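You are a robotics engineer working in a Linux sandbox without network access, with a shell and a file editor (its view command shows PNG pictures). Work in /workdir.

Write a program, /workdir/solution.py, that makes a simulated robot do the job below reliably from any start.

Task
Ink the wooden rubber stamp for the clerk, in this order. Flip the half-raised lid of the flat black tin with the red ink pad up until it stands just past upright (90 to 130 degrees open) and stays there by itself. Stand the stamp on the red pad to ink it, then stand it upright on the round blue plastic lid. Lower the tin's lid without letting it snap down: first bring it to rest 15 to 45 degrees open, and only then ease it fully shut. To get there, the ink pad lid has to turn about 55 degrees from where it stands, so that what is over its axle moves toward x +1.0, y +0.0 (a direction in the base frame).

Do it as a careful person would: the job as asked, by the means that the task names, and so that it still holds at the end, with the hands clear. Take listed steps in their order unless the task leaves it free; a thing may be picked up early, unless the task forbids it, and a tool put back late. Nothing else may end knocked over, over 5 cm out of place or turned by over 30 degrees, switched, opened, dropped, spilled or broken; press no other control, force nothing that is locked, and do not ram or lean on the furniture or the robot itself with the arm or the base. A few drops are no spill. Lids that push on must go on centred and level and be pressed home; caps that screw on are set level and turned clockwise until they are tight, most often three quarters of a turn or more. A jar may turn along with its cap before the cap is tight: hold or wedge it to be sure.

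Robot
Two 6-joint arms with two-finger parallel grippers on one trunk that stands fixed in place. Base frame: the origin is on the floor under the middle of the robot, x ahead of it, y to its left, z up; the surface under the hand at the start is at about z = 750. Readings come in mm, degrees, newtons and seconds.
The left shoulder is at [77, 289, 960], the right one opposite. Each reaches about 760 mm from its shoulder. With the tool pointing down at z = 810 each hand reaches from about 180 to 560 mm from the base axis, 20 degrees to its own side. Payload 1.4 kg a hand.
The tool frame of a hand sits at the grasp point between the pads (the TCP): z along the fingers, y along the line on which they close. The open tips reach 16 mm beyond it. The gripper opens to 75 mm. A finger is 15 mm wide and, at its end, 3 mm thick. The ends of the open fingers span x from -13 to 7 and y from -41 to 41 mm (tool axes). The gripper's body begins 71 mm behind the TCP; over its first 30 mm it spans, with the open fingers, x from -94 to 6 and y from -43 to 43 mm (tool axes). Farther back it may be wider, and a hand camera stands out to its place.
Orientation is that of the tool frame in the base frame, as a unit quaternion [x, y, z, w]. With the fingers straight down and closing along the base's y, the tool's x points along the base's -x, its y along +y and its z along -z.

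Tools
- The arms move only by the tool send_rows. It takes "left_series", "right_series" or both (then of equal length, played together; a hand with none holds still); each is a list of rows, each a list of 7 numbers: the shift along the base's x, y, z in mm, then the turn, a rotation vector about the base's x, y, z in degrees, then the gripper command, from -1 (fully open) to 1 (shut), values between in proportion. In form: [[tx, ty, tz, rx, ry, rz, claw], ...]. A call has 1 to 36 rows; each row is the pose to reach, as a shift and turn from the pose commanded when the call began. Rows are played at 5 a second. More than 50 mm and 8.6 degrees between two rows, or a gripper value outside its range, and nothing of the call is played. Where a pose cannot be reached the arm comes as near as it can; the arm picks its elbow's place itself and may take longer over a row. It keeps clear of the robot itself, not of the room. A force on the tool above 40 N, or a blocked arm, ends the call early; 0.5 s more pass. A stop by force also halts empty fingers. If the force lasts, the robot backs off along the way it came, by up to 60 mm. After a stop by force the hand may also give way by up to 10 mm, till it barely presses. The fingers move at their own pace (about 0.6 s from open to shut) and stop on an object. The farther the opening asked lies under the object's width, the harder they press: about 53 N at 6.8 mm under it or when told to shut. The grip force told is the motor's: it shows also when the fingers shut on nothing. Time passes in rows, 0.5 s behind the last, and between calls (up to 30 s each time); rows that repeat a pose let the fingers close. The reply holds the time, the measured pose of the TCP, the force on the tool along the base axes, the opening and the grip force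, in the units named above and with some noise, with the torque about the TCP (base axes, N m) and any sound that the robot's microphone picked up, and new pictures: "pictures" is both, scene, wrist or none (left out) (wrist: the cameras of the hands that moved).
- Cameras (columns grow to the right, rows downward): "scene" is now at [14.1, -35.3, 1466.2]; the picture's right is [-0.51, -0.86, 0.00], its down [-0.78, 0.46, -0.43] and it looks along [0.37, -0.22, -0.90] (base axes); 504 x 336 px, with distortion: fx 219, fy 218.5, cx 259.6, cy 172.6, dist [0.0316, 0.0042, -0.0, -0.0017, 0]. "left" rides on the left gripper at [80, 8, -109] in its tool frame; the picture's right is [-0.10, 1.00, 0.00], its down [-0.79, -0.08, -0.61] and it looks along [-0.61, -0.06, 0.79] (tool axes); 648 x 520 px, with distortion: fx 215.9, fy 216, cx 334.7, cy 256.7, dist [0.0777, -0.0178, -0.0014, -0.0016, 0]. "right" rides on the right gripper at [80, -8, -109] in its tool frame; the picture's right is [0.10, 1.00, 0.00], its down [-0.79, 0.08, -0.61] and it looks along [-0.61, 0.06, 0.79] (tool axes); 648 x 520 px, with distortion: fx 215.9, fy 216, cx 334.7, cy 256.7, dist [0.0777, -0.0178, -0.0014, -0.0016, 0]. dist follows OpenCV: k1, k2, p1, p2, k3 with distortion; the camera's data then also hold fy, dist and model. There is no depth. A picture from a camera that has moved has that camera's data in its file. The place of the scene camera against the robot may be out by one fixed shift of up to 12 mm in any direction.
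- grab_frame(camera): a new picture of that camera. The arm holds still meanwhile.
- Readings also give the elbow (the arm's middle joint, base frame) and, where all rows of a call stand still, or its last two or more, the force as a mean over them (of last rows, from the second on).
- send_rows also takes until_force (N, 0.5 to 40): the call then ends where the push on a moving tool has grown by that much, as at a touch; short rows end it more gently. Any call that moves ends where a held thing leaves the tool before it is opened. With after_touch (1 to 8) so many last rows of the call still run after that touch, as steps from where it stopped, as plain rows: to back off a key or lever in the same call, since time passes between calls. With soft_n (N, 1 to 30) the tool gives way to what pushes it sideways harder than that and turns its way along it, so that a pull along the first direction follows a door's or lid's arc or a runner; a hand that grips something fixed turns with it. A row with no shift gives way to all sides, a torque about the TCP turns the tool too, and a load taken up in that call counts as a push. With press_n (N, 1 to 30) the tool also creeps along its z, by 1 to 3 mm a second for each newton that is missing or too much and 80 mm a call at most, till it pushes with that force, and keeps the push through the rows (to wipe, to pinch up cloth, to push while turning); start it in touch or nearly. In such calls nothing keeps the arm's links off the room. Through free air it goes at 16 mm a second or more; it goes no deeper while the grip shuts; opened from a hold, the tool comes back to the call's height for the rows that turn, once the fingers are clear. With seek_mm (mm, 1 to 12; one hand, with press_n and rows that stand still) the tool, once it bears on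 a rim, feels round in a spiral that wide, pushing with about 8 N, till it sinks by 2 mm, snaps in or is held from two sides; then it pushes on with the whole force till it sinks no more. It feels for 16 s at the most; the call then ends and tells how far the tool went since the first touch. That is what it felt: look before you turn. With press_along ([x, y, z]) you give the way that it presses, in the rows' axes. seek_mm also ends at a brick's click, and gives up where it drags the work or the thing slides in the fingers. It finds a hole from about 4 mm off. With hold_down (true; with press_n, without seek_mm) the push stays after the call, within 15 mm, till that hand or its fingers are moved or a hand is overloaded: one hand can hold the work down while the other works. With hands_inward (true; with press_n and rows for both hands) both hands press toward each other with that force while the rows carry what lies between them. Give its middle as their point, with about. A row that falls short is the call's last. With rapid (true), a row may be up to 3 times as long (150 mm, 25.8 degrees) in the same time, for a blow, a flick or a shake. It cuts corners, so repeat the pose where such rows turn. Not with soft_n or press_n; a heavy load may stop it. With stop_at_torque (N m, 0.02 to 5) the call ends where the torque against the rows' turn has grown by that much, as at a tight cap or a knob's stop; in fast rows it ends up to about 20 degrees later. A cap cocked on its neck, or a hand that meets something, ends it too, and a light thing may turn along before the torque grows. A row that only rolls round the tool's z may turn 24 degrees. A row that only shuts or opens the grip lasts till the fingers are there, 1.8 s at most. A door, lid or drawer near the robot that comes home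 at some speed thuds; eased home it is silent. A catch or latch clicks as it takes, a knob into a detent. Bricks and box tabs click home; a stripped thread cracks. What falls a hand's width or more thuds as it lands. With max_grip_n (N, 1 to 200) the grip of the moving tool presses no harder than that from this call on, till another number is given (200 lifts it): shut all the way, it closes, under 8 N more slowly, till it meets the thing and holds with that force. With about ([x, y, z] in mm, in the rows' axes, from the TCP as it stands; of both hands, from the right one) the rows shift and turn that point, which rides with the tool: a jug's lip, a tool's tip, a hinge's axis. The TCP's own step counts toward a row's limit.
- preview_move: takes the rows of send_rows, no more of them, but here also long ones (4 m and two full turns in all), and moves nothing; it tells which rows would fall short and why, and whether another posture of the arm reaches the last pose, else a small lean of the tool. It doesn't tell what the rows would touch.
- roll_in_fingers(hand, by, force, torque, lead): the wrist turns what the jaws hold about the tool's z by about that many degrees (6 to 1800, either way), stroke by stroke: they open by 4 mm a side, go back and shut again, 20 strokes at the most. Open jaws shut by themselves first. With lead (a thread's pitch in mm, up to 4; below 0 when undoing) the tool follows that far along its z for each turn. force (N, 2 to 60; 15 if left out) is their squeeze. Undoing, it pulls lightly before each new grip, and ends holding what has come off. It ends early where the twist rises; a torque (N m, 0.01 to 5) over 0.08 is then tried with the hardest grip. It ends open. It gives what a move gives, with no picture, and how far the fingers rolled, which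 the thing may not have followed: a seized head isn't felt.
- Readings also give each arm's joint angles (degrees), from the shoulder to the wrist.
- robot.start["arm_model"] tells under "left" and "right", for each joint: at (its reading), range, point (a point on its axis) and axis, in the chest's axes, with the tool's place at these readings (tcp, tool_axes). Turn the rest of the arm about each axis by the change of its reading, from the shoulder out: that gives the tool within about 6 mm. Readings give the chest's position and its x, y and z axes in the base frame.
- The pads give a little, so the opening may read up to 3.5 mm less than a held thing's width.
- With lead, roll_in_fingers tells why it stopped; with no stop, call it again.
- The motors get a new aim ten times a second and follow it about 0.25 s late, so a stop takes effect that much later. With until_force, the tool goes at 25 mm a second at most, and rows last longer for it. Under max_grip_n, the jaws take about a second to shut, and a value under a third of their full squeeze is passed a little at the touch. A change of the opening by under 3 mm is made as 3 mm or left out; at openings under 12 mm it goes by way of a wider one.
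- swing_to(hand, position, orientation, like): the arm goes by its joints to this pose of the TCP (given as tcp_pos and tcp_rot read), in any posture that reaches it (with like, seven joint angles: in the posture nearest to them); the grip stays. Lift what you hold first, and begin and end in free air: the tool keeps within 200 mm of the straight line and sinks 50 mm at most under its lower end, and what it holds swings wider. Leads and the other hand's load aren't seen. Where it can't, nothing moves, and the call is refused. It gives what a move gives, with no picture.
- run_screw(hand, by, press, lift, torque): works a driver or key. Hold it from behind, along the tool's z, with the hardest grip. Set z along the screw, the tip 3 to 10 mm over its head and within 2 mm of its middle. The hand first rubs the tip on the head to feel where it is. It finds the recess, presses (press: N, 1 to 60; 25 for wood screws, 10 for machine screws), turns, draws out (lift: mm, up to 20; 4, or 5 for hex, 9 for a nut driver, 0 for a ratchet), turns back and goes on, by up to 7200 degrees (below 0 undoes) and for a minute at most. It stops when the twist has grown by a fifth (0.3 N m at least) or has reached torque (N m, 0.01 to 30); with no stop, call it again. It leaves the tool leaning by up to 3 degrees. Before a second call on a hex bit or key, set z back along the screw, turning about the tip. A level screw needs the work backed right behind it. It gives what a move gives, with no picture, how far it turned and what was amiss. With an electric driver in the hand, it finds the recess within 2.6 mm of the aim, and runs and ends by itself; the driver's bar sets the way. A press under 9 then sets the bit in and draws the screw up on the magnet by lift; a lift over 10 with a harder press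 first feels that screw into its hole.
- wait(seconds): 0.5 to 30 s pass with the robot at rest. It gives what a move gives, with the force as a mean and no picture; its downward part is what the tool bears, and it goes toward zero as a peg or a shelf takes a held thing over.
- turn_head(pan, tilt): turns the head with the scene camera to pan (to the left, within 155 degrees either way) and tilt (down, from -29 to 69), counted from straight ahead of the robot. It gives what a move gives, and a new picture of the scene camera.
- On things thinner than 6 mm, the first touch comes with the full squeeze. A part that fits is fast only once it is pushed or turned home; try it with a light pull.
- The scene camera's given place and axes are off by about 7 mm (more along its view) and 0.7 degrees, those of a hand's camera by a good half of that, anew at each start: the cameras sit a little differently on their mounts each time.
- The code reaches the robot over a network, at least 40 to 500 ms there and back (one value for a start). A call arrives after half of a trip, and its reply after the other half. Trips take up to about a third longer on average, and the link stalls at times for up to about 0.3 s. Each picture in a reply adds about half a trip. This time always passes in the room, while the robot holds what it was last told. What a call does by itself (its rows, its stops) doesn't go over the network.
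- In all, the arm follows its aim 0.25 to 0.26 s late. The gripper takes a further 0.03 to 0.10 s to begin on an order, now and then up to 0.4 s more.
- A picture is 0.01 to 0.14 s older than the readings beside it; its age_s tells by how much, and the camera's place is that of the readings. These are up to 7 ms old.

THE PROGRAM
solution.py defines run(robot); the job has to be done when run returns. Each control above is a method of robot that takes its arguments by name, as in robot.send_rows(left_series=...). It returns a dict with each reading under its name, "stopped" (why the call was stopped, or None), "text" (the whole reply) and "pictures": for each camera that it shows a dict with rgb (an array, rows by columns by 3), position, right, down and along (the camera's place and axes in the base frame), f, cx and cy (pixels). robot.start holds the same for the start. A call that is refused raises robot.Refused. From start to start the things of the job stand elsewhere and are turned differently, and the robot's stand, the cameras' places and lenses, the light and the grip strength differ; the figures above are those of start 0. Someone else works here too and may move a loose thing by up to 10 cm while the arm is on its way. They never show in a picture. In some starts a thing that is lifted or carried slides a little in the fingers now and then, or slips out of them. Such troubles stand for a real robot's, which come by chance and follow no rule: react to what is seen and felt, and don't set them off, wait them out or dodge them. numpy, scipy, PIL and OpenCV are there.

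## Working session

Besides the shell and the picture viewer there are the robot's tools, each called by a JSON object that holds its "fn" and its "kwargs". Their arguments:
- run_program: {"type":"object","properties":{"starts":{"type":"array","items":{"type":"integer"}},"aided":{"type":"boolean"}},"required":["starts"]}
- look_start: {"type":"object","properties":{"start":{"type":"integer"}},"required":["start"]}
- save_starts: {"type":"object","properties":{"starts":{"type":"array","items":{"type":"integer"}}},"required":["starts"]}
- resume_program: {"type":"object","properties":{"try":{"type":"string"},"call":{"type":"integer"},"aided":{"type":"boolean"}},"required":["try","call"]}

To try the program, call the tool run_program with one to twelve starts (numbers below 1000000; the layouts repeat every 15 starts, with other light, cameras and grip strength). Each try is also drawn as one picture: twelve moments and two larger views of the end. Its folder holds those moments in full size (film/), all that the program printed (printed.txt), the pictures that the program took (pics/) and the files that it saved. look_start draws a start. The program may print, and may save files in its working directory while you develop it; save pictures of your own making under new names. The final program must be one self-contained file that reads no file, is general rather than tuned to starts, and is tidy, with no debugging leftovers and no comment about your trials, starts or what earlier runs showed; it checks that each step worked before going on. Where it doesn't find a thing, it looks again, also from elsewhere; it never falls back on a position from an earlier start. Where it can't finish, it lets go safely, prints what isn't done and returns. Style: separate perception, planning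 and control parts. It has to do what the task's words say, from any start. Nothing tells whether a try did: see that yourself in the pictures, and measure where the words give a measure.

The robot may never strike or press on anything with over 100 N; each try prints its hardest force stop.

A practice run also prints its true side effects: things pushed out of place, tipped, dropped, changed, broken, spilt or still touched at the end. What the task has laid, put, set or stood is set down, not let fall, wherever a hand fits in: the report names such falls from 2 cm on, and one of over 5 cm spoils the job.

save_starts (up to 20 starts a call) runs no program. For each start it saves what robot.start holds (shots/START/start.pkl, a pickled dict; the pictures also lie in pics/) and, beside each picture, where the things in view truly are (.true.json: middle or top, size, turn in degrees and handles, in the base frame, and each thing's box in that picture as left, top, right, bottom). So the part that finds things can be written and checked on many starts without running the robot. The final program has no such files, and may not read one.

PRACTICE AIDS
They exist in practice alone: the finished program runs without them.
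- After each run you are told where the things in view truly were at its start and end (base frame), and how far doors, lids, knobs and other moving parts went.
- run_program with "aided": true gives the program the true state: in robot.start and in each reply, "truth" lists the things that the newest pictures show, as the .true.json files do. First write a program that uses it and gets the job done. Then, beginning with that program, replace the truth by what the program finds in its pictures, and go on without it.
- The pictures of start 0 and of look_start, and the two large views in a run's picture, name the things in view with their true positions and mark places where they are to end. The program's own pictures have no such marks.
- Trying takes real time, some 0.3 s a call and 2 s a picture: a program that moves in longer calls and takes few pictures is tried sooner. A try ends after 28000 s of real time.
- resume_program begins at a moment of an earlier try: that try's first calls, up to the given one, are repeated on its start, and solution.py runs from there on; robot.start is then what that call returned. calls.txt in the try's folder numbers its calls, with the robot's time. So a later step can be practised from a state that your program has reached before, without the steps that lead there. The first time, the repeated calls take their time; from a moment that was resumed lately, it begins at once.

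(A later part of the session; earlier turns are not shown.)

```bash
cd /workdir; sed -n 1,420p solution.py
```

```text
"""Ink a rubber stamp: open the tin, stand the stamp on the pad, then on the blue lid, shut the tin.

Units are mm and degrees, poses are 4 x 4 matrices. The parts:
  geometry    poses, the arms' kinematics, the shapes of the things and of the hand
  perception  fits the shapes' outlines to the hand cameras' pictures; one Gaussian estimate
              holds the things' poses and the errors of the arms' readings
  planning    picks hands, grasps, pushes and paths that are in reach and clear
  control     moves an arm to where its hand truly has to be
  job         the steps of the task, each checked before the next
"""
import copy
from collections import namedtuple

import cv2
import numpy as np
from scipy.spatial import ConvexHull
from scipy.spatial.transform import Rotation

HANDS = ('left', 'right')
THINGS = ('tin', 'blue', 'stamp')


class Trouble(Exception):
    """A step could not be done the way it was tried."""


# ======================================================================================
# Geometry
# ======================================================================================

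X_AXIS, Y_AXIS, UP = np.eye(3)
inv = np.linalg.inv


def length(v):
    return np.linalg.norm(v, axis=-1)


def unit(v):
    return v / (length(v)[..., None] + 1e-12)


def dot(a, b):
    return (a * b).sum(-1)


def wrap(angle, period=360.0):
    return (angle + period / 2) % period - period / 2


def turn(vector):
    """Rotation matrices of rotation vectors."""
    v = np.radians(np.asarray(vector, float))
    if v.ndim == 1:
        return cv2.Rodrigues(v)[0]
    return Rotation.from_rotvec(v.reshape(-1, 3)).as_matrix().reshape(v.shape + (3,))


def turn_about(axis, angle):
    return turn(axis * np.asarray(angle, float)[..., None])


def turn_vector(matrix):
    return np.degrees(Rotation.from_matrix(matrix.reshape(-1, 3, 3)).as_rotvec()).reshape(matrix.shape[:-1])


def angle_about(axis, a, b):
    """The turn about the axis that takes a's side to b's."""
    return np.degrees(np.arctan2(dot(axis, np.cross(a, b)), dot(a, b) - dot(a, axis) * dot(b, axis)))


def heading(v):
    return np.degrees(np.arctan2(v[..., 1], v[..., 0]))


def apply(matrix, v):
    return (matrix @ v[..., None])[..., 0]


def pose(place=(0, 0, 0), axes=np.eye(3)):
    place = np.asarray(place, float)
    out = np.zeros(np.broadcast_shapes(place.shape[:-1], axes.shape[:-2]) + (4, 4))
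    out[..., :3, :3], out[..., :3, 3], out[..., 3, 3] = axes, place, 1
    return out


def place_of(frame):
    return frame[..., :3, 3]


def axes_of(frame):
    return frame[..., :3, :3]


def put(frame, points):
    """Points given in a frame, in the frame's parent."""
    return np.asarray(points, float) @ np.swapaxes(axes_of(frame), -1, -2) + frame[..., None, :3, 3]


def shifted(frame, by):
    return pose(place_of(frame) + by, axes_of(frame))


def nudged(frame, by):
    """The frame shifted by the first three numbers and turned on the spot by the last three."""
    return pose(place_of(frame) + by[..., :3], turn(by[..., 3:]) @ axes_of(frame))


def difference(to, start):
    """The nudge that takes one frame to the other."""
    to, start = np.broadcast_arrays(to, start)
    spin = turn_vector(axes_of(to) @ np.swapaxes(axes_of(start), -1, -2))
    return np.concatenate([place_of(to) - place_of(start), spin], -1)


def line(start, end, steps=8):
    shares = np.linspace(0, 1, steps + 1)[:, None]
    return nudged(start[..., None, :, :], shares * difference(end, start)[..., None, :])


def legs(path, reach):
    """A path cut into parts of about this length."""
    passed = np.r_[0, np.cumsum(length(np.diff(place_of(path), axis=0)))]
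    marks = np.linspace(0, passed[-1], int(passed[-1] / reach) + 2)[1:-1]
    return [leg for leg in np.split(path, np.searchsorted(passed, marks)) if len(leg)]


def grid(*values):
    return [v.ravel() for v in np.meshgrid(*[np.asarray(v, float) for v in values], indexing='ij')]


def tool_axes(bearing, lean):
    """Fingers down and closing level, then leant forward and swung round to a bearing."""
    return turn_about(UP, bearing) @ turn_about(-Y_AXIS, lean) @ np.diag([-1.0, 1.0, -1.0])


class Kinematics:
    """An arm with an upright first axis, three parallel axes and two that cross in the wrist."""

    def __init__(self, start, hand):
        model = start['arm_model'][hand]
        joints = [i for i, axis in enumerate(model['axis']) if any(axis)]
        chest = pose(start['chest position'], np.array(start['chest axes']).T)
        self.home = np.array(model['at'])[joints]
        self.limits = np.array(model['range'])[joints]
        self.points = put(chest, np.array(model['point'])[joints])
        self.axes = unit(np.array(model['axis'])[joints] @ axes_of(chest).T)
        self.tool = chest @ pose(model['tcp'], turn(turn_vector(np.array(model['tool_axes']).T)))
        self.wrist = self.points[5] + self.axes[5] * dot(self.points[4] - self.points[5], self.axes[5])
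        self.home_jacobian = self.jacobian(self.home)

    def forward(self, angles):
        """The tool's pose, and a point and the direction of each joint's axis."""
        moved, points, axes = pose(np.zeros(angles.shape[:-1] + (3,))), [], []
        for i, (point, axis) in enumerate(zip(self.points, self.axes)):
            points.append(apply(axes_of(moved), point) + place_of(moved))
            axes.append(apply(axes_of(moved), axis))
            spin = turn_about(axis, angles[..., i] - self.home[i])
            moved = moved @ pose(point - apply(spin, point), spin)
        return moved @ self.tool, np.stack(points, -2), np.stack(axes, -2)

    def inverse(self, tool):
        """Joint angles, elbow up. Out of reach, the elbow comes out straight."""
        base, shoulder, elbow, cuff = self.points[:4]
        upright, across, _, _, tilt, roll = self.axes
        spin = axes_of(tool) @ axes_of(self.tool).T
        wrist = place_of(tool) + apply(spin, self.wrist - place_of(self.tool))
        first = angle_about(upright, self.wrist - base, wrist - base)
        back = turn_about(upright, -first)
        wrist, spin = apply(back, wrist - base) + base, back @ spin
        pointing = apply(spin, roll)
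        pitch = angle_about(across, np.cross(across, roll), np.cross(across, pointing))
        span = wrist + apply(turn_about(across, pitch), cuff - self.wrist) - shoulder
        upper, fore = elbow - shoulder, cuff - elbow
        cosine = (dot(span, span) - dot(upper, upper) - dot(fore, fore)) / (2 * length(upper) * length(fore))
        bend = angle_about(across, upper, fore)
        third = np.sign(bend) * np.degrees(np.arccos(np.clip(cosine, -1, 1))) - bend
        second = angle_about(across, upper + apply(turn_about(across, third), fore), span)
        spin = turn_about(across, -pitch) @ spin
        fifth = angle_about(tilt, roll, apply(spin, roll))
        sixth = angle_about(roll, tilt, apply(turn_about(tilt, -fifth) @ spin, tilt))
        return wrap(self.home + np.stack([first, second, third, pitch - second - third, fifth, sixth], -1))

    def rolled(self, tool, angles):
        """The tool's poses after these turns of the last joint."""
        wrist = pose(put(inv(self.tool), [self.wrist])[0])
        return tool @ wrist @ pose(axes=turn_about(self.axes[5] @ axes_of(self.tool), angles)) @ inv(wrist)

    def room(self, angles):
        """Degrees left to the nearest joint limit; a nearly straight elbow counts as a limit."""
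        left = np.minimum(angles - self.limits[:, 0], self.limits[:, 1] - angles)
        return np.minimum(left.min(-1), (angles[..., 2] - 14) / 2)

    def jacobian(self, angles):
        tool, points, axes = self.forward(angles)
        shifts = np.radians(np.cross(axes, place_of(tool)[..., None, :] - points))
        return np.swapaxes(np.concatenate([shifts, axes], -1), -1, -2)

    def error_basis(self, tool):
        """How the tool is nudged by offsets of the six joints and by a misplaced base."""
        joints = self.jacobian(self.inverse(tool))
        joints[..., :3, :] -= self.home_jacobian[:3]
        base = np.zeros(joints.shape) + np.eye(6)
        lever = place_of(tool) - place_of(self.tool)
        base[..., :3, 3:] = np.radians(np.cross(lever[..., None, :], np.eye(3)))
        return np.concatenate([joints, base], -1)


class Solid:
    """A convex part of a thing, of one material."""

    def __init__(self, corners, material):
        self.corners, self.material = np.asarray(corners, float), material
        self.middle = self.corners.mean(0)
        self.radius = length(self.corners - self.middle).max()
        hull = ConvexHull(self.corners)
        self.planes = hull.equations
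        self.edges = np.array([(*np.delete(hull.simplices[face], k), face, other)
                               for face in range(len(self.planes))
                               for k, other in enumerate(hull.neighbors[face])
                               if face < other and dot(self.planes[face, :3], self.planes[other, :3]) < 0.99999])

    def rim(self, eye):
        """Both ends of each edge on the outline seen from the eye."""
        facing = self.planes[:, :3] @ eye + self.planes[:, 3] > 0
        edges = self.edges[facing[self.edges[:, 2]] != facing[self.edges[:, 3]]]
        return self.corners[edges[:, 0]], self.corners[edges[:, 1]]

    def depth(self, eye, rays):
        """How far each unit ray from the eye goes before it meets the solid."""
        out = np.full(len(rays), np.inf)
        towards = self.middle - eye
        near = dot(towards, towards) - (rays @ towards) ** 2 < self.radius ** 2
        if near.any():
            slope = rays[near] @ self.planes[:, :3].T + 1e-12
            far = -(self.planes[:, :3] @ eye + self.planes[:, 3]) / slope
            enter, leave = np.where(slope < 0, far, 0).max(1), np.where(slope > 0, far, np.inf).min(1)
            out[near] = np.where(enter < leave, enter, np.inf)
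        return out


def block(material, xs, ys, zs):
    return Solid(np.stack(grid(xs, ys, zs), -1), material)


def lathe(material, profile, sides=20):
    ring = apply(turn_about(UP, np.arange(sides) * 360 / sides), X_AXIS)
    return Solid(np.vstack([radius * ring + height * UP for radius, height in profile]), material)


# The tin's frame lies under its middle, x towards the hinge. The lid's frame is on the hinge.
HINGE = np.array([37.0, 0.0, 12.0])
LID_LENGTH, LID_INSIDE, LID_OUTSIDE = 73.0, 0.4, 8.6
LID_TOUCH = 10.1
PAD_HEIGHT, BLUE_HEIGHT, BLUE_RADIUS = 14.5, 10.6, 55.8
PAD_SPOTS = np.stack(grid(np.linspace(-26, 26, 7), np.linspace(-44, 44, 11), [PAD_HEIGHT]), -1)
# The stamp's frame is in the middle of its knob, x along the block, z up the handle.
KNOB_HEIGHT, KNOB_RADIUS = 63.0, 15.0
SOLE = np.stack(grid((-30, 30), (-11.5, 11.5), [-KNOB_HEIGHT]), -1)
FULL_OPENING = 75.0
TABLE_HEIGHT = 750.0
# Cuts through a finger from its tip on: x, z and thickness at the front, then at the back.
FINGER_CUTS = [((7.0, 14.3, 2.4), (-4.2, 16.0, 2.0)), ((8.5, -13.2, 5.9), (-17.4, 1.0, 4.0)),
               ((8.9, -50.4, 20.9), (-43.1, -40.3, 18.0)), ((9.0, -68.0, 27.0), (-66.0, -68.0, 27.0))]


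def finger_cut(index, side):
    return [(x, side * y, z) for x, z, thick in FINGER_CUTS[index] for y in (0, thick)]


def finger(side):
    return [Solid(finger_cut(i, side) + finger_cut(i + 1, side), material)
            for i, material in enumerate(('finger', 'finger', 'hand'))]


SHAPES = {
    'tin': [block('tin', (-35.4, 35.4), (-54.2, 54.2), (0, 12)), block('pad', (-31, 31), (-49.7, 49.7), (12, 14.8)),
            block('pin', (35.4, 38.5), (-42, 42), (10.5, 13.5))],
    'lid': [block('tin', (-LID_LENGTH, -0.6), (-54.7, 54.7), (LID_INSIDE, LID_OUTSIDE))],
    'blue': [lathe('blue', [(BLUE_RADIUS, 0), (BLUE_RADIUS, BLUE_HEIGHT)], 48)],
    'stamp': [block('rubber', (-30, 30), (-11.5, 11.5), (-63, -60.2)),
              block('wood', (-31.7, 31.7), (-12.6, 12.6), (-60.2, -43.9)),
              block('label', (-28, 28), (-12.9, -12.5), (-59.1, -46.5)),
              lathe('wood', [(8.5, -43.9), (6, -30.6)]), lathe('wood', [(6, -30.6), (8.1, -15.4)]),
              lathe('wood', [(8.1, -15.4), (14.1, -4.8), (15.2, 3.7), (10.0, 13.0)])],
    'finger+': finger(1),
    'finger-': finger(-1),
    'palm': [block('hand', (-94, 10), (-68, 68), (-100, -60))],
}
BODIES = {'fingers': ('finger+', 'finger-'), 'tin': ('tin', 'lid'), 'blue': ('blue',), 'stamp': ('stamp',)}


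def is_fallen(stamp):
    return axes_of(stamp)[2, 2] < 0.85


def lid_pose(tin, angle):
    return tin @ pose(HINGE, turn_about(Y_AXIS, angle))


# ======================================================================================
# Perception
# ======================================================================================

# Which colour cue drops across the outline of a material, by what lies beside it.
EDGE_CUES = {('tin', None): 'dark', ('finger', None): 'dark',
             ('pad', None): 'red', ('pad', 'tin'): 'red', ('blue', None): 'blue',
             ('wood', None): 'yellow', ('wood', 'tin'): 'yellow', ('wood', 'pad'): 'yellow',
             ('wood', 'blue'): 'yellow', ('wood', 'rubber'): 'yellow', ('label', 'wood'): 'pale'}

Outline = namedtuple('Outline', 'body points pixels normals cues slack')
Fit = namedtuple('Fit', 'belief share count surprise')


def sample(image, pixels):
    pixels = pixels.astype(np.float32)
    return cv2.remap(image, pixels[..., 0], pixels[..., 1], cv2.INTER_LINEAR, borderMode=cv2.BORDER_REPLICATE)


class Picture:
    """A hand camera's picture with its lens and its colour cues."""

    def __init__(self, data, hand, opening):
        self.hand, self.opening = hand, opening
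        axes = np.array([data['right'], data['down'], data['along']]).T
        self.read_camera = pose(data['position'], turn(turn_vector(axes)))
        self.focal = np.array([data['f'], data.get('fy', data['f'])])
        self.centre = np.array([data['cx'], data['cy']])
        self.distortion = np.array(data.get('dist', np.zeros(5)), float)
        rgb = np.asarray(data['rgb'], np.float32)
        self.size = np.array(rgb.shape[1::-1])
        self.colour = cv2.GaussianBlur(rgb, (0, 0), 0.7)
        red, green, blue = cv2.split(np.log(cv2.GaussianBlur(rgb, (0, 0), 1.0) + 10))
        yellow = 3.0 * (green - blue) - 1.5 * (red - green)
        self.cues = {'dark': 0.7 * (blue - red) - 0.15 * (red + green + blue), 'red': 1.2 * (red - green),
                     'blue': 0.7 * (blue - red), 'yellow': yellow, 'pale': blue - red}
        self.soft_cues = {name: cv2.GaussianBlur(cue, (0, 0), 1.3) for name, cue in self.cues.items()}

    def project(self, points):
        x, y = (points[:, :2] / np.maximum(points[:, 2:], 1e-3)).T
        k1, k2, p1, p2, k3 = self.distortion
        r2 = np.minimum(x * x + y * y, 4.0)
        gain = 1 + r2 * (k1 + r2 * (k2 + r2 * k3))
        return np.stack([x * gain + 2 * p1 * x * y + p2 * (r2 + 2 * x * x),
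                         y * gain + 2 * p2 * x * y + p1 * (r2 + 2 * y * y)], -1) * self.focal + self.centre

    def holds(self, pixels):
        return ((pixels > 6) & (pixels < self.size - 7)).all(1)

    def rays(self, pixels):
        flat = ((pixels - self.centre) / self.focal).reshape(-1, 1, 2)
        flat = cv2.undistortPoints(flat, np.eye(3), self.distortion).reshape(-1, 2)
        return unit(np.c_[flat, np.ones(len(flat))])

    def blobs(self, name):
        """Compact patches that stand out in a cue, as (contrast, pixels), clearest first."""
        cue, found = self.soft_cues[name], []
        for level in np.arange(np.percentile(cue, 40), cue.max(), 0.08):
            count, labels, boxes, _ = cv2.connectedComponentsWithStats((cue > level).astype(np.uint8))
            for label in range(1, count):
                left, top, width, height, area = boxes[label]
                if area < 60 or area > cue.size / 4 or area < 0.2 * width * height:
                    continue
                window = np.s_[max(top - 7, 0):top + height + 7, max(left - 7, 0):left + width + 7]
                patch = (labels[window] == label).astype(np.uint8)
                ring = cv2.dilate(patch, np.ones((13, 13))) > cv2.dilate(patch, np.ones((5, 5)))
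                contrast = np.median(cue[window][patch > 0]) - np.percentile(cue[window][ring], 75)
                if contrast > 0.12:
                    corner = (window[1].start, window[0].start)
                    found.append((contrast, np.argwhere(patch)[:, ::-1] + np.array(corner, float)))
        return sorted(found, key=lambda blob: -blob[0])

    def trace(self, frames, bodies, gap=2.5):
        """Points along the visible outlines of some bodies; frames has all bodies in camera axes."""
        eyes = {body: place_of(inv(frame)) for body, frame in frames.items()}
        parts = [(body, solid) for body in frames for solid in SHAPES[body]]
        owner, own, points, outward = [], [], [], []
        for index, (body, solid) in enumerate(parts):
            if body not in bodies:
                continue
            starts, ends = solid.rim(eyes[body])
            a, b = put(frames[body], starts), put(frames[body], ends)
            counts = np.minimum(length(self.project(a) - self.project(b)), 400) / gap
            counts = np.where((a[:, 2] > 15) & (b[:, 2] > 15), counts, 0)
            passed = np.r_[0, np.cumsum(counts)]
            marks = np.arange(0.5, passed[-1])
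            edge = np.searchsorted(passed, marks) - 1
            local = starts[edge] + ((marks - passed[edge]) / counts[edge])[:, None] * (ends - starts)[edge]
            seen = put(frames[body], local)
            side = unit(np.cross((b - a)[edge], seen))
            side *= np.sign(dot(seen - put(frames[body], [solid.middle]), side))[:, None]
            owner.append(np.full(len(local), index))
            own.append(local)
            points.append(seen)
            outward.append(side)
        owner, own, points, outward = map(np.concatenate, (owner, own, points, outward))
        along = np.cross(outward, unit(points))
        outward *= length(points)[:, None] / self.focal[0]
        rays = unit(np.concatenate([points + pixels * outward for pixels in (-0.4, 2.2, -2.5)]))
        depths = np.array([solid.depth(eyes[body], rays @ axes_of(frames[body])) for body, solid in parts])
        on, beside, within = np.where(np.isfinite(depths.min(0)), depths.argmin(0), -1).reshape(3, -1)
        material = [solid.material for _, solid in parts] + [None]
        cues = np.array(['' if material[i] == 'label' and material[o] != 'label'
                         else EDGE_CUES.get((material[o], material[b]), '')
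                         for o, b, i in zip(owner, beside, within)], dtype='U8')
        pixels = self.project(points)
        normals = unit(self.project(points + along) - pixels)[:, ::-1] * (1, -1)
        normals *= np.sign(dot(self.project(points + outward) - pixels, normals))[:, None]
        keep = (on == owner) & (cues != '') & self.holds(pixels)
        body = np.array([bodies.index(parts[i][0]) for i in owner[keep]], int)
        # Close up, the shapes' own inexactness spans more pixels.
        slack = np.maximum(1.0, 0.5 * self.focal[0] / length(points[keep]))
        return Outline(body, own[keep], pixels[keep], normals[keep], cues[keep], slack)

    def best_shift(self, outline, reach):
        """The shift of the whole outline that suits the cues best, and how well it does."""
        steps = np.arange(-(reach // 2), reach // 2 + 1) * 2.0
        shifts = np.stack(grid(steps, steps), -1)
        score = np.zeros(len(shifts))
        for name in set(outline.cues):
```

```bash
cd /workdir; sed -n 420,830p solution.py
```

```text
        for name in set(outline.cues):
            chosen = outline.cues == name
            at, out = outline.pixels[chosen, None] + shifts, 2.5 * outline.normals[chosen, None]
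            drop = sample(self.soft_cues[name], at - out) - sample(self.soft_cues[name], at + out)
            score += (np.clip(drop, -0.15, 0.35) - 0.1).sum(0)
        return shifts[score.argmax()], score.max()

    def edges(self, outline, shift, reach):
        """Per outline point: how far out along its normal the edge lies, and whether it is clear."""
        steps = np.arange(-reach - 3, reach + 3.1, 0.5)
        across = outline.normals[:, None, ::-1] * (1, -1)
        probes = outline.pixels[:, None] + shift + steps[:, None] * outline.normals[:, None]
        profile = np.zeros(probes.shape[:2])
        for name in set(outline.cues):
            chosen = outline.cues == name
            profile[chosen] = np.mean([sample(self.cues[name], (probes + k * across)[chosen]) for k in (-1, 0, 1)], 0)
        drop, steps, rows = profile[:, :-6] - profile[:, 6:], steps[3:-3], np.arange(len(probes))
        merit = np.minimum(drop, 0.25 + 0.3 * drop) * (1 - 0.4 * (steps / (reach + 1.5)) ** 2)
        rough = merit[:, 3:-3].argmax(1) + 3
        # The cue tells which edge is meant; the full colour, which is sharper, tells where it lies.
        colour = np.mean([sample(self.colour, probes + k * across) for k in (-1, 0, 1)], 0)
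        change = colour[rows, rough] - colour[rows, rough + 6]
        slope = dot(colour[:, :-2] - colour[:, 2:], change[:, None])[:, 2:-2]
        peak = np.where(np.abs(np.arange(len(steps)) - rough[:, None]) <= 2, slope, -np.inf).argmax(1)
        before, top, after = (slope[rows, peak + k] for k in (-1, 0, 1))
        fine = np.clip(0.5 * (before - after) / np.minimum(before - 2 * top + after, -1e-6), -1, 1)
        return steps[peak] + 0.5 * fine + outline.normals @ shift, drop[rows, rough] > 0.12


class Belief:
    """The estimate of the things' poses and of the errors of the arms and their cameras."""

    PLAY = np.array([1.0, 1.0, 1.0, 0.25, 0.25, 0.25])

    def __init__(self, table):
        spreads = {'table': [10], 'tin': [1] * 4, 'blue': [1] * 2, 'stamp': [1] * 6}
        for hand in HANDS:
            spreads[hand, 'arm'] = [2.2] * 6 + [6] * 3 + [0.7] * 3
            spreads[hand, 'play'] = self.PLAY
            spreads[hand, 'mount'] = [3, 3, 6, 0.3, 0.3, 0.3]
        ends = np.cumsum([len(spread) for spread in spreads.values()])
        self.slots = {name: np.arange(end - len(spreads[name]), end) for name, end in zip(spreads, ends)}
        self.values = np.zeros(ends[-1])
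        self.values[self.slots['table']] = table
        self.covariance = np.diag(np.concatenate(list(spreads.values())) ** 2.0)
        self.known = set()
        self.stamp_guess, self.holder, self.picked_at = pose(), None, ()

    def __getitem__(self, name):
        return self.values[self.slots[name]]

    def copy(self):
        other = copy.copy(self)
        other.values, other.covariance, other.known = self.values.copy(), self.covariance.copy(), set(self.known)
        return other

    def spread(self, name):
        return np.sqrt(np.diag(self.covariance)[self.slots[name]])

    def fade(self, name, keep, fresh):
        """Scales a part of the estimate and adds fresh doubt to it."""
        slot = self.slots[name]
        self.values[slot] *= keep
        self.covariance[slot] *= keep
        self.covariance[:, slot] *= keep
        self.covariance[slot, slot] += np.square(fresh)

    def reset(self, name, values, spread):
        self.fade(name, 0.0, spread)
        self.values[self.slots[name]] = values
        self.known.add(name)

    def set_stamp(self, frame, spread, holder=None):
        """The frame is in the holding tool's axes, or else in the base frame."""
        self.stamp_guess, self.holder = frame if holder else shifted(frame, -self.table * UP), holder
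        self.reset('stamp', 0.0, spread)

    def stand_stamp(self, place, yaw, spread):
        """The stamp should stand upright here, on whatever is under it."""
        self.set_stamp(pose((*place[:2], self.support(place) + KNOB_HEIGHT), turn(yaw * UP)), spread)

    def lay_stamp(self, place, yaw, side, spread):
        """The stamp should lie on one of its long sides here."""
        axes = turn(yaw * UP) @ turn(side * 88 * X_AXIS)
        self.set_stamp(pose((*place, self.support(place) + KNOB_RADIUS) + 35 * axes[:, 2], axes), spread)

    def take_hold(self, hand, tool):
        """The fingers have shut on the knob and centred it between them."""
        self.picked_at += (place_of(self.stamp),)
        held = inv(tool) @ self.stamp
        self.set_stamp(shifted(held, -place_of(held)[1] * Y_AXIS), (1.5, 0.5, 1.5, 1.5, 2, 2), hand)

    def let_go(self, tool, spread):
        stamp = tool @ self.stamp
        if is_fallen(stamp):
            self.set_stamp(stamp, spread)
        else:
            self.stand_stamp(put(stamp, SOLE).mean(0), heading(axes_of(stamp)[:, 0]), spread)

    def with_lid(self, angle, doubt):
        other = self.copy()
        other.values[self.slots['tin'][3]] = angle
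        other.fade('tin', 1.0, [0, 0, 0, doubt])
        return other

    def expect_lid(self, angle, spread):
        """After a push the lid should stand near this angle, and the tin may have slid."""
        self.values[self.slots['tin'][3]] = angle
        self.fade('tin', 1.0, [3, 2, 2, spread])

    def support(self, place):
        """The height of what a thing would stand on at this place."""
        place = np.r_[place[:2], self.table]
        if 'tin' in self.known and (abs(put(inv(self.tin), [place])[0, :2]) < (36, 55)).all():
            return self.table + PAD_HEIGHT
        if 'blue' in self.known and length(place - place_of(self.blue)) < BLUE_RADIUS:
            return self.table + BLUE_HEIGHT
        return self.table

    @property
    def table(self):
        return self['table'][0]

    @property
    def lid_angle(self):
        return self['tin'][3]

    @property
    def tin(self):
        x, y, yaw, _ = self['tin']
        return pose((x, y, self.table), turn(yaw * UP))

    @property
    def blue(self):
        return pose((*self['blue'], self.table))

    @property
    def stamp(self):
        """In the holding tool's axes while it is held."""
        frame = nudged(self.stamp_guess, self['stamp'])
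        return frame if self.holder else shifted(frame, self.table * UP)

    def error(self, hand, basis):
        return basis @ self[hand, 'arm'] + self[hand, 'play']


class Eyes:
    """Keeps the belief up to date with pictures of the hand cameras."""

    MATCH, FEWEST, MOST_SURPRISE = 0.62, 25, 30.0

    def __init__(self, start, kinematics, read_tools, table):
        self.kinematics = kinematics
        self.belief = Belief(table)
        self.mounts = {hand: inv(read_tools[hand]) @ Picture(start['pictures'][hand], hand, 0).read_camera
                       for hand in HANDS}
        self.posture = {hand: kinematics[hand].home for hand in HANDS}

    def true_tool(self, hand, read):
        return nudged(read, self.belief.error(hand, self.kinematics[hand].error_basis(read)))

    def read_tool(self, hand, true):
        """What the arm has to read for its tool to be truly at this pose."""
        read = true
        for _ in range(2):
            read = nudged(true, -self.belief.error(hand, self.kinematics[hand].error_basis(read)))
        return read

    def see(self, picture, wanted=()):
        """Takes in a picture and tells which things it confirms. Wanted things are searched for
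        all over it when they aren't where they were believed to be."""
        hand = picture.hand
        self.picture, self.read = picture, picture.read_camera @ inv(self.mounts[hand])
        self.basis = self.kinematics[hand].error_basis(self.read)
        posture = self.kinematics[hand].inverse(self.read)
        keep = 0.97 * np.exp(-length(posture - self.posture[hand]) / 40)
        self.posture[hand] = posture
        self.belief.fade((hand, 'play'), keep, Belief.PLAY * np.sqrt(1 - keep ** 2))
        if self.belief.spread((hand, 'mount'))[2] > 0.8:
            self._take(self._fit(self.belief, 'fingers', 12))
        seen = set()
        for thing in THINGS:
            if thing in self.belief.known and self._take(self._track(thing)):
                seen.add(thing)
        for thing in THINGS:
            if thing in wanted and thing not in seen and self._take(self._search(thing)):
                seen.add(thing)
        return seen

    def in_view(self, thing):
        """Whether the last picture had to show a thing plainly, were it where it is believed to be."""
        outline = self._outline(self.belief, thing)
        return outline is not None and len(outline.pixels) > 3 * self.FEWEST

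    def _good(self, fit):
        return fit and fit.share >= self.MATCH and fit.count >= self.FEWEST and fit.surprise <= self.MOST_SURPRISE

    def _sure(self, fit, thing):
        """Whether a fit is plain enough to overturn what was believed."""
        if not self._good(fit) or fit.share <= 0.7:
            return False
        if thing != 'tin':
            return fit.count > 45
        middle = self.picture.project(place_of(self._frames(fit.belief)['tin'])[None])
        return fit.count > 80 and self.picture.holds(middle)[0]

    def _take(self, fit):
        if self._good(fit):
            self.belief = fit.belief
        return self._good(fit)

    def _camera(self, belief):
        """The camera's pose in the tool's frame, and the tool's in the base frame."""
        hand = self.picture.hand
        mount = self.mounts[hand] @ nudged(pose(), belief[hand, 'mount'])
        return mount, nudged(self.read, belief.error(hand, self.basis))

    def _frames(self, belief):
        """The poses of all known bodies in camera axes."""
        mount, tool = self._camera(belief)
        from_tool, half = inv(mount), self.picture.opening / 2 * Y_AXIS
        from_base = from_tool @ inv(tool)
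        frames = {'palm': from_tool, 'finger+': from_tool @ pose(half), 'finger-': from_tool @ pose(-half)}
        if 'tin' in belief.known:
            frames['tin'] = from_base @ belief.tin
            frames['lid'] = lid_pose(frames['tin'], belief.lid_angle)
        if 'blue' in belief.known:
            frames['blue'] = from_base @ belief.blue
        if 'stamp' in belief.known and belief.holder in (None, self.picture.hand):
            frames['stamp'] = (from_tool if belief.holder else from_base) @ belief.stamp
        return frames

    def _outline(self, belief, thing):
        frames = self._frames(belief)
        if BODIES[thing][0] not in frames:
            return None
        outline = self.picture.trace(frames, BODIES[thing])
        return outline if len(outline.pixels) >= 12 else None

    def _slopes(self, belief, thing, outline):
        """How far each outline point moves along its normal with each number of the estimate."""
        hand = self.picture.hand
        names = [(hand, 'mount')]
        if thing != 'fingers':
            names += [thing, 'table', (hand, 'arm'), (hand, 'play')]
        trial, slopes = belief.copy(), np.zeros((len(outline.pixels), len(belief.values)))
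        for index in np.concatenate([belief.slots[name] for name in names]):
            trial.values[index] += 0.01
            frames = self._frames(trial)
            frames = np.array([frames[body] for body in BODIES[thing]])[outline.body]
            pixels = self.picture.project(apply(axes_of(frames), outline.points) + place_of(frames))
            slopes[:, index] = dot(pixels - outline.pixels, outline.normals) / 0.01
            trial.values[index] = belief.values[index]
        return slopes

    def _fit(self, prior, thing, reach, start=None):
        """Moves the estimate until the thing's outline lies on the picture's edges."""
        belief = (start or prior).copy()
        outline = self._outline(belief, thing)
        if outline is None:
            return None
        shift, _ = self.picture.best_shift(outline, reach)
        stiffness = inv(prior.covariance)
        for band in (6, 5, 4, 3, 2, 2):
            offsets, clear = self.picture.edges(outline, shift, band)
            slopes, step = self._slopes(belief, thing, outline), np.zeros(len(belief.values))
            misses, scale = offsets - outline.normals @ shift, band / 3 * outline.slack
            for _ in range(3):
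                weights = clear / (1 + (misses / scale) ** 2) / (2.2 * scale) ** 2
                total = stiffness + slopes.T @ (weights[:, None] * slopes)
                pull = slopes.T @ (weights * offsets) + stiffness @ (prior.values - belief.values)
                step = np.linalg.solve(total, pull)
                misses = offsets - slopes @ step
            belief.values += step
            outline, shift = self._outline(belief, thing), np.zeros(2)
            if outline is None:
                return None
        if thing == 'tin' and self._covers_red(belief):
            return None
        covariance = inv(total)
        belief.covariance = (covariance + covariance.T) / 2
        offsets, clear = self.picture.edges(outline, shift, 3)
        matched, change = clear & (np.abs(offsets) < 1.6 * outline.slack), belief.values - prior.values
        return Fit(belief, matched.mean(), matched.sum(), change @ stiffness @ change)

    def _covers_red(self, belief):
        """Whether the belief has the lid in front of the pad where the picture shows red."""
        tin = self._frames(belief)['tin']
        spots, lid = put(tin, PAD_SPOTS), lid_pose(tin, max(belief.lid_angle, 0))
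        pixels = self.picture.project(spots)
        covered = np.isfinite(SHAPES['lid'][0].depth(place_of(inv(lid)), unit(spots) @ axes_of(lid)))
        red = sample(self.picture.cues['red'], pixels[None])[0][covered & self.picture.holds(pixels)] > 0.3
        return red.sum() > 2 + 0.3 * len(red)

    def _ranked(self, beliefs, thing, reach):
        """The beliefs that show the thing, those first whose outline suits the picture best."""
        outlines = [(belief, self._outline(belief, thing)) for belief in beliefs]
        scored = [(self.picture.best_shift(outline, reach)[1], belief) for belief, outline in outlines if outline]
        return [belief for _, belief in sorted(scored, key=lambda pair: -pair[0])]

    def _track(self, thing):
        """Looks for a thing about where it is believed to be."""
        prior = self.belief.copy()
        # The lid's glossy rim can mislead a single view, so each picture judges its angle anew.
        prior.fade(thing, 1.0, (0.1, 0.1, 0.1, 4.0) if thing == 'tin' else 0.1)
        outline = self._outline(prior, thing)
        if outline is None:
            return None
        slopes = self._slopes(prior, thing, outline)
        doubt = np.sqrt(np.percentile(dot(slopes @ prior.covariance, slopes), 75))
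        reach = int(np.clip(3 * doubt + 4, 6, 44))
        if thing == 'tin':
            return self._track_tin(prior, reach)
        starts = [prior, self._reversed_stamp(prior)] if thing == 'stamp' else [prior]
        return self._fit(self._ranked(starts, thing, reach)[0], thing, reach)

    def _track_tin(self, prior, reach):
        """With the lid about as believed, unless it shows more of the tin's edges at quite another angle."""
        near = prior.lid_angle + np.linspace(-2.5, 2.5, 11) * prior.spread('tin')[3]
        starts = self._ranked([prior.with_lid(angle, 0) for angle in np.unique(near.clip(0, 180))], 'tin', reach)
        fit = self._fit(prior, 'tin', reach, starts[0]) if starts else None
        others = [prior.with_lid(angle, 6) for angle in range(0, 136, 5) if abs(angle - prior.lid_angle) > 12]
        for start in self._ranked(others, 'tin', reach)[:1]:
            other = self._fit(start, 'tin', reach)
            if self._sure(other, 'tin') and (not self._good(fit) or other.count > 1.1 * fit.count + 10):
                return other
        return fit

    @staticmethod
    def _reversed_stamp(belief):
        """The same belief with the stamp's label on its other side."""
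        other = belief.copy()
        other.stamp_guess = belief.stamp_guess @ pose(axes=turn(180 * UP))
        return other

    def _search(self, thing):
        """Looks for a thing all over the picture, in its likelier poses first."""
        rounds = {'tin': self._tin_guesses, 'blue': self._blue_guesses, 'stamp': self._stamp_guesses}[thing]()
        best, merit = None, 0
        for guesses in rounds:
            for fit in (self._fit(guess, thing, 16) for guess in self._ranked(guesses, thing, 16)[:4]):
                if self._sure(fit, thing) and fit.count * (fit.share - 0.55) > merit:
                    best, merit = fit, fit.count * (fit.share - 0.55)
            if best and best.share > 0.85:
                break
            merit *= 1.5
        return best

    def _patches(self, cue, height, smallest, largest, most):
        """Blobs of a cue as points on a level over the table, if their area there is plausible."""
        mount, tool = self._camera(self.belief)
        camera, patches = tool @ mount, []
        for _, pixels in self.picture.blobs(cue):
            rays = self.picture.rays(pixels) @ axes_of(camera).T
            if rays[:, 2].max() > -0.1:
                continue
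            far = (self.belief.table + height - place_of(camera)[2]) / rays[:, 2]
            points = (place_of(camera) + far[:, None] * rays)[:, :2]
            area = np.sum(far ** 2 * (rays @ axes_of(camera)[:, 2]) ** 3) / self.picture.focal.prod()
            middle = points.mean(0)
            if (smallest < area < largest and middle[0] > 150 and length(middle) < 850
                    and all(length(middle - other.mean(0)) > 18 for other in patches)):
                patches.append(points)
        return patches[:most]

    def _supposing(self, change, *arguments):
        """A copy of the belief with a change made to it."""
        belief = self.belief.copy()
        change(belief, *arguments)
        return belief

    def _tin_guesses(self):
        """At red patches and round the place where it was; with the lid as it was, else at any angle."""
        known, by_pad, nearby = 'tin' in self.belief.known, [], []
        for points in self._patches('red', PAD_HEIGHT, 300, 8000, 3):
            middle, (a, b), angle = cv2.minAreaRect(points.astype(np.float32))
            by_pad += [(*middle, wrap(angle + (90 if a > b else 0), 180)), (*middle, 0.0)]
        if known:
            nearby = list(self.belief['tin'][:3] + np.stack(grid(*[range(-90, 91, 30)] * 2, [0]), -1))
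        for angles in ([self.belief.lid_angle], (0, 30, 55, 80, 105, 130)) if known else [(40, 55, 70)]:
            yield [self._supposing(Belief.reset, 'tin', (*place, angle), (40, 40, 15, 12))
                   for angle in angles for place in by_pad + (nearby if len(angles) == 1 or angle < 40 else [])]

    def _blue_guesses(self):
        yield [self._supposing(Belief.reset, 'blue', place, 40)
               for points in self._patches('blue', BLUE_HEIGHT, 800, 13000, 3)
               for place in (cv2.minEnclosingCircle(points.astype(np.float32))[0], points.mean(0))]

    def _stamp_guesses(self):
        """Swung between the fingers; or at wooden patches, standing, else tilted or fallen over."""
        belief, yaws = self.belief, range(0, 360, 30)
        if belief.holder:
            yield [self._supposing(Belief.set_stamp, nudged(belief.stamp, np.r_[0, 0, 0, swing * Y_AXIS]),
                                   (5, 1, 5, 6, 10, 10), belief.holder) for swing in range(-45, 46, 15)]
            return
        places = [points.mean(0) for points in self._patches('yellow', 35, 350, 3500, 5)]
        yield [self._supposing(Belief.stand_stamp, place, yaw, (40, 40, 1, 0.3, 0.3, 25))
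               for place in places for yaw in yaws]
        if 'stamp' in belief.known:
            loose = (40, 40, 5, 8, 8, 25)
            yield [self._supposing(Belief.stand_stamp, place, yaw, loose) for place in places for yaw in yaws]
            yield [self._supposing(Belief.lay_stamp, points.mean(0), yaw, side, loose)
                   for points in self._patches('yellow', KNOB_RADIUS, 350, 4500, 5)
                   for yaw in yaws for side in (1, -1)]


# ======================================================================================
# Planning
# ======================================================================================

Push = namedtuple('Push', 'hand axes opening end raising')
```

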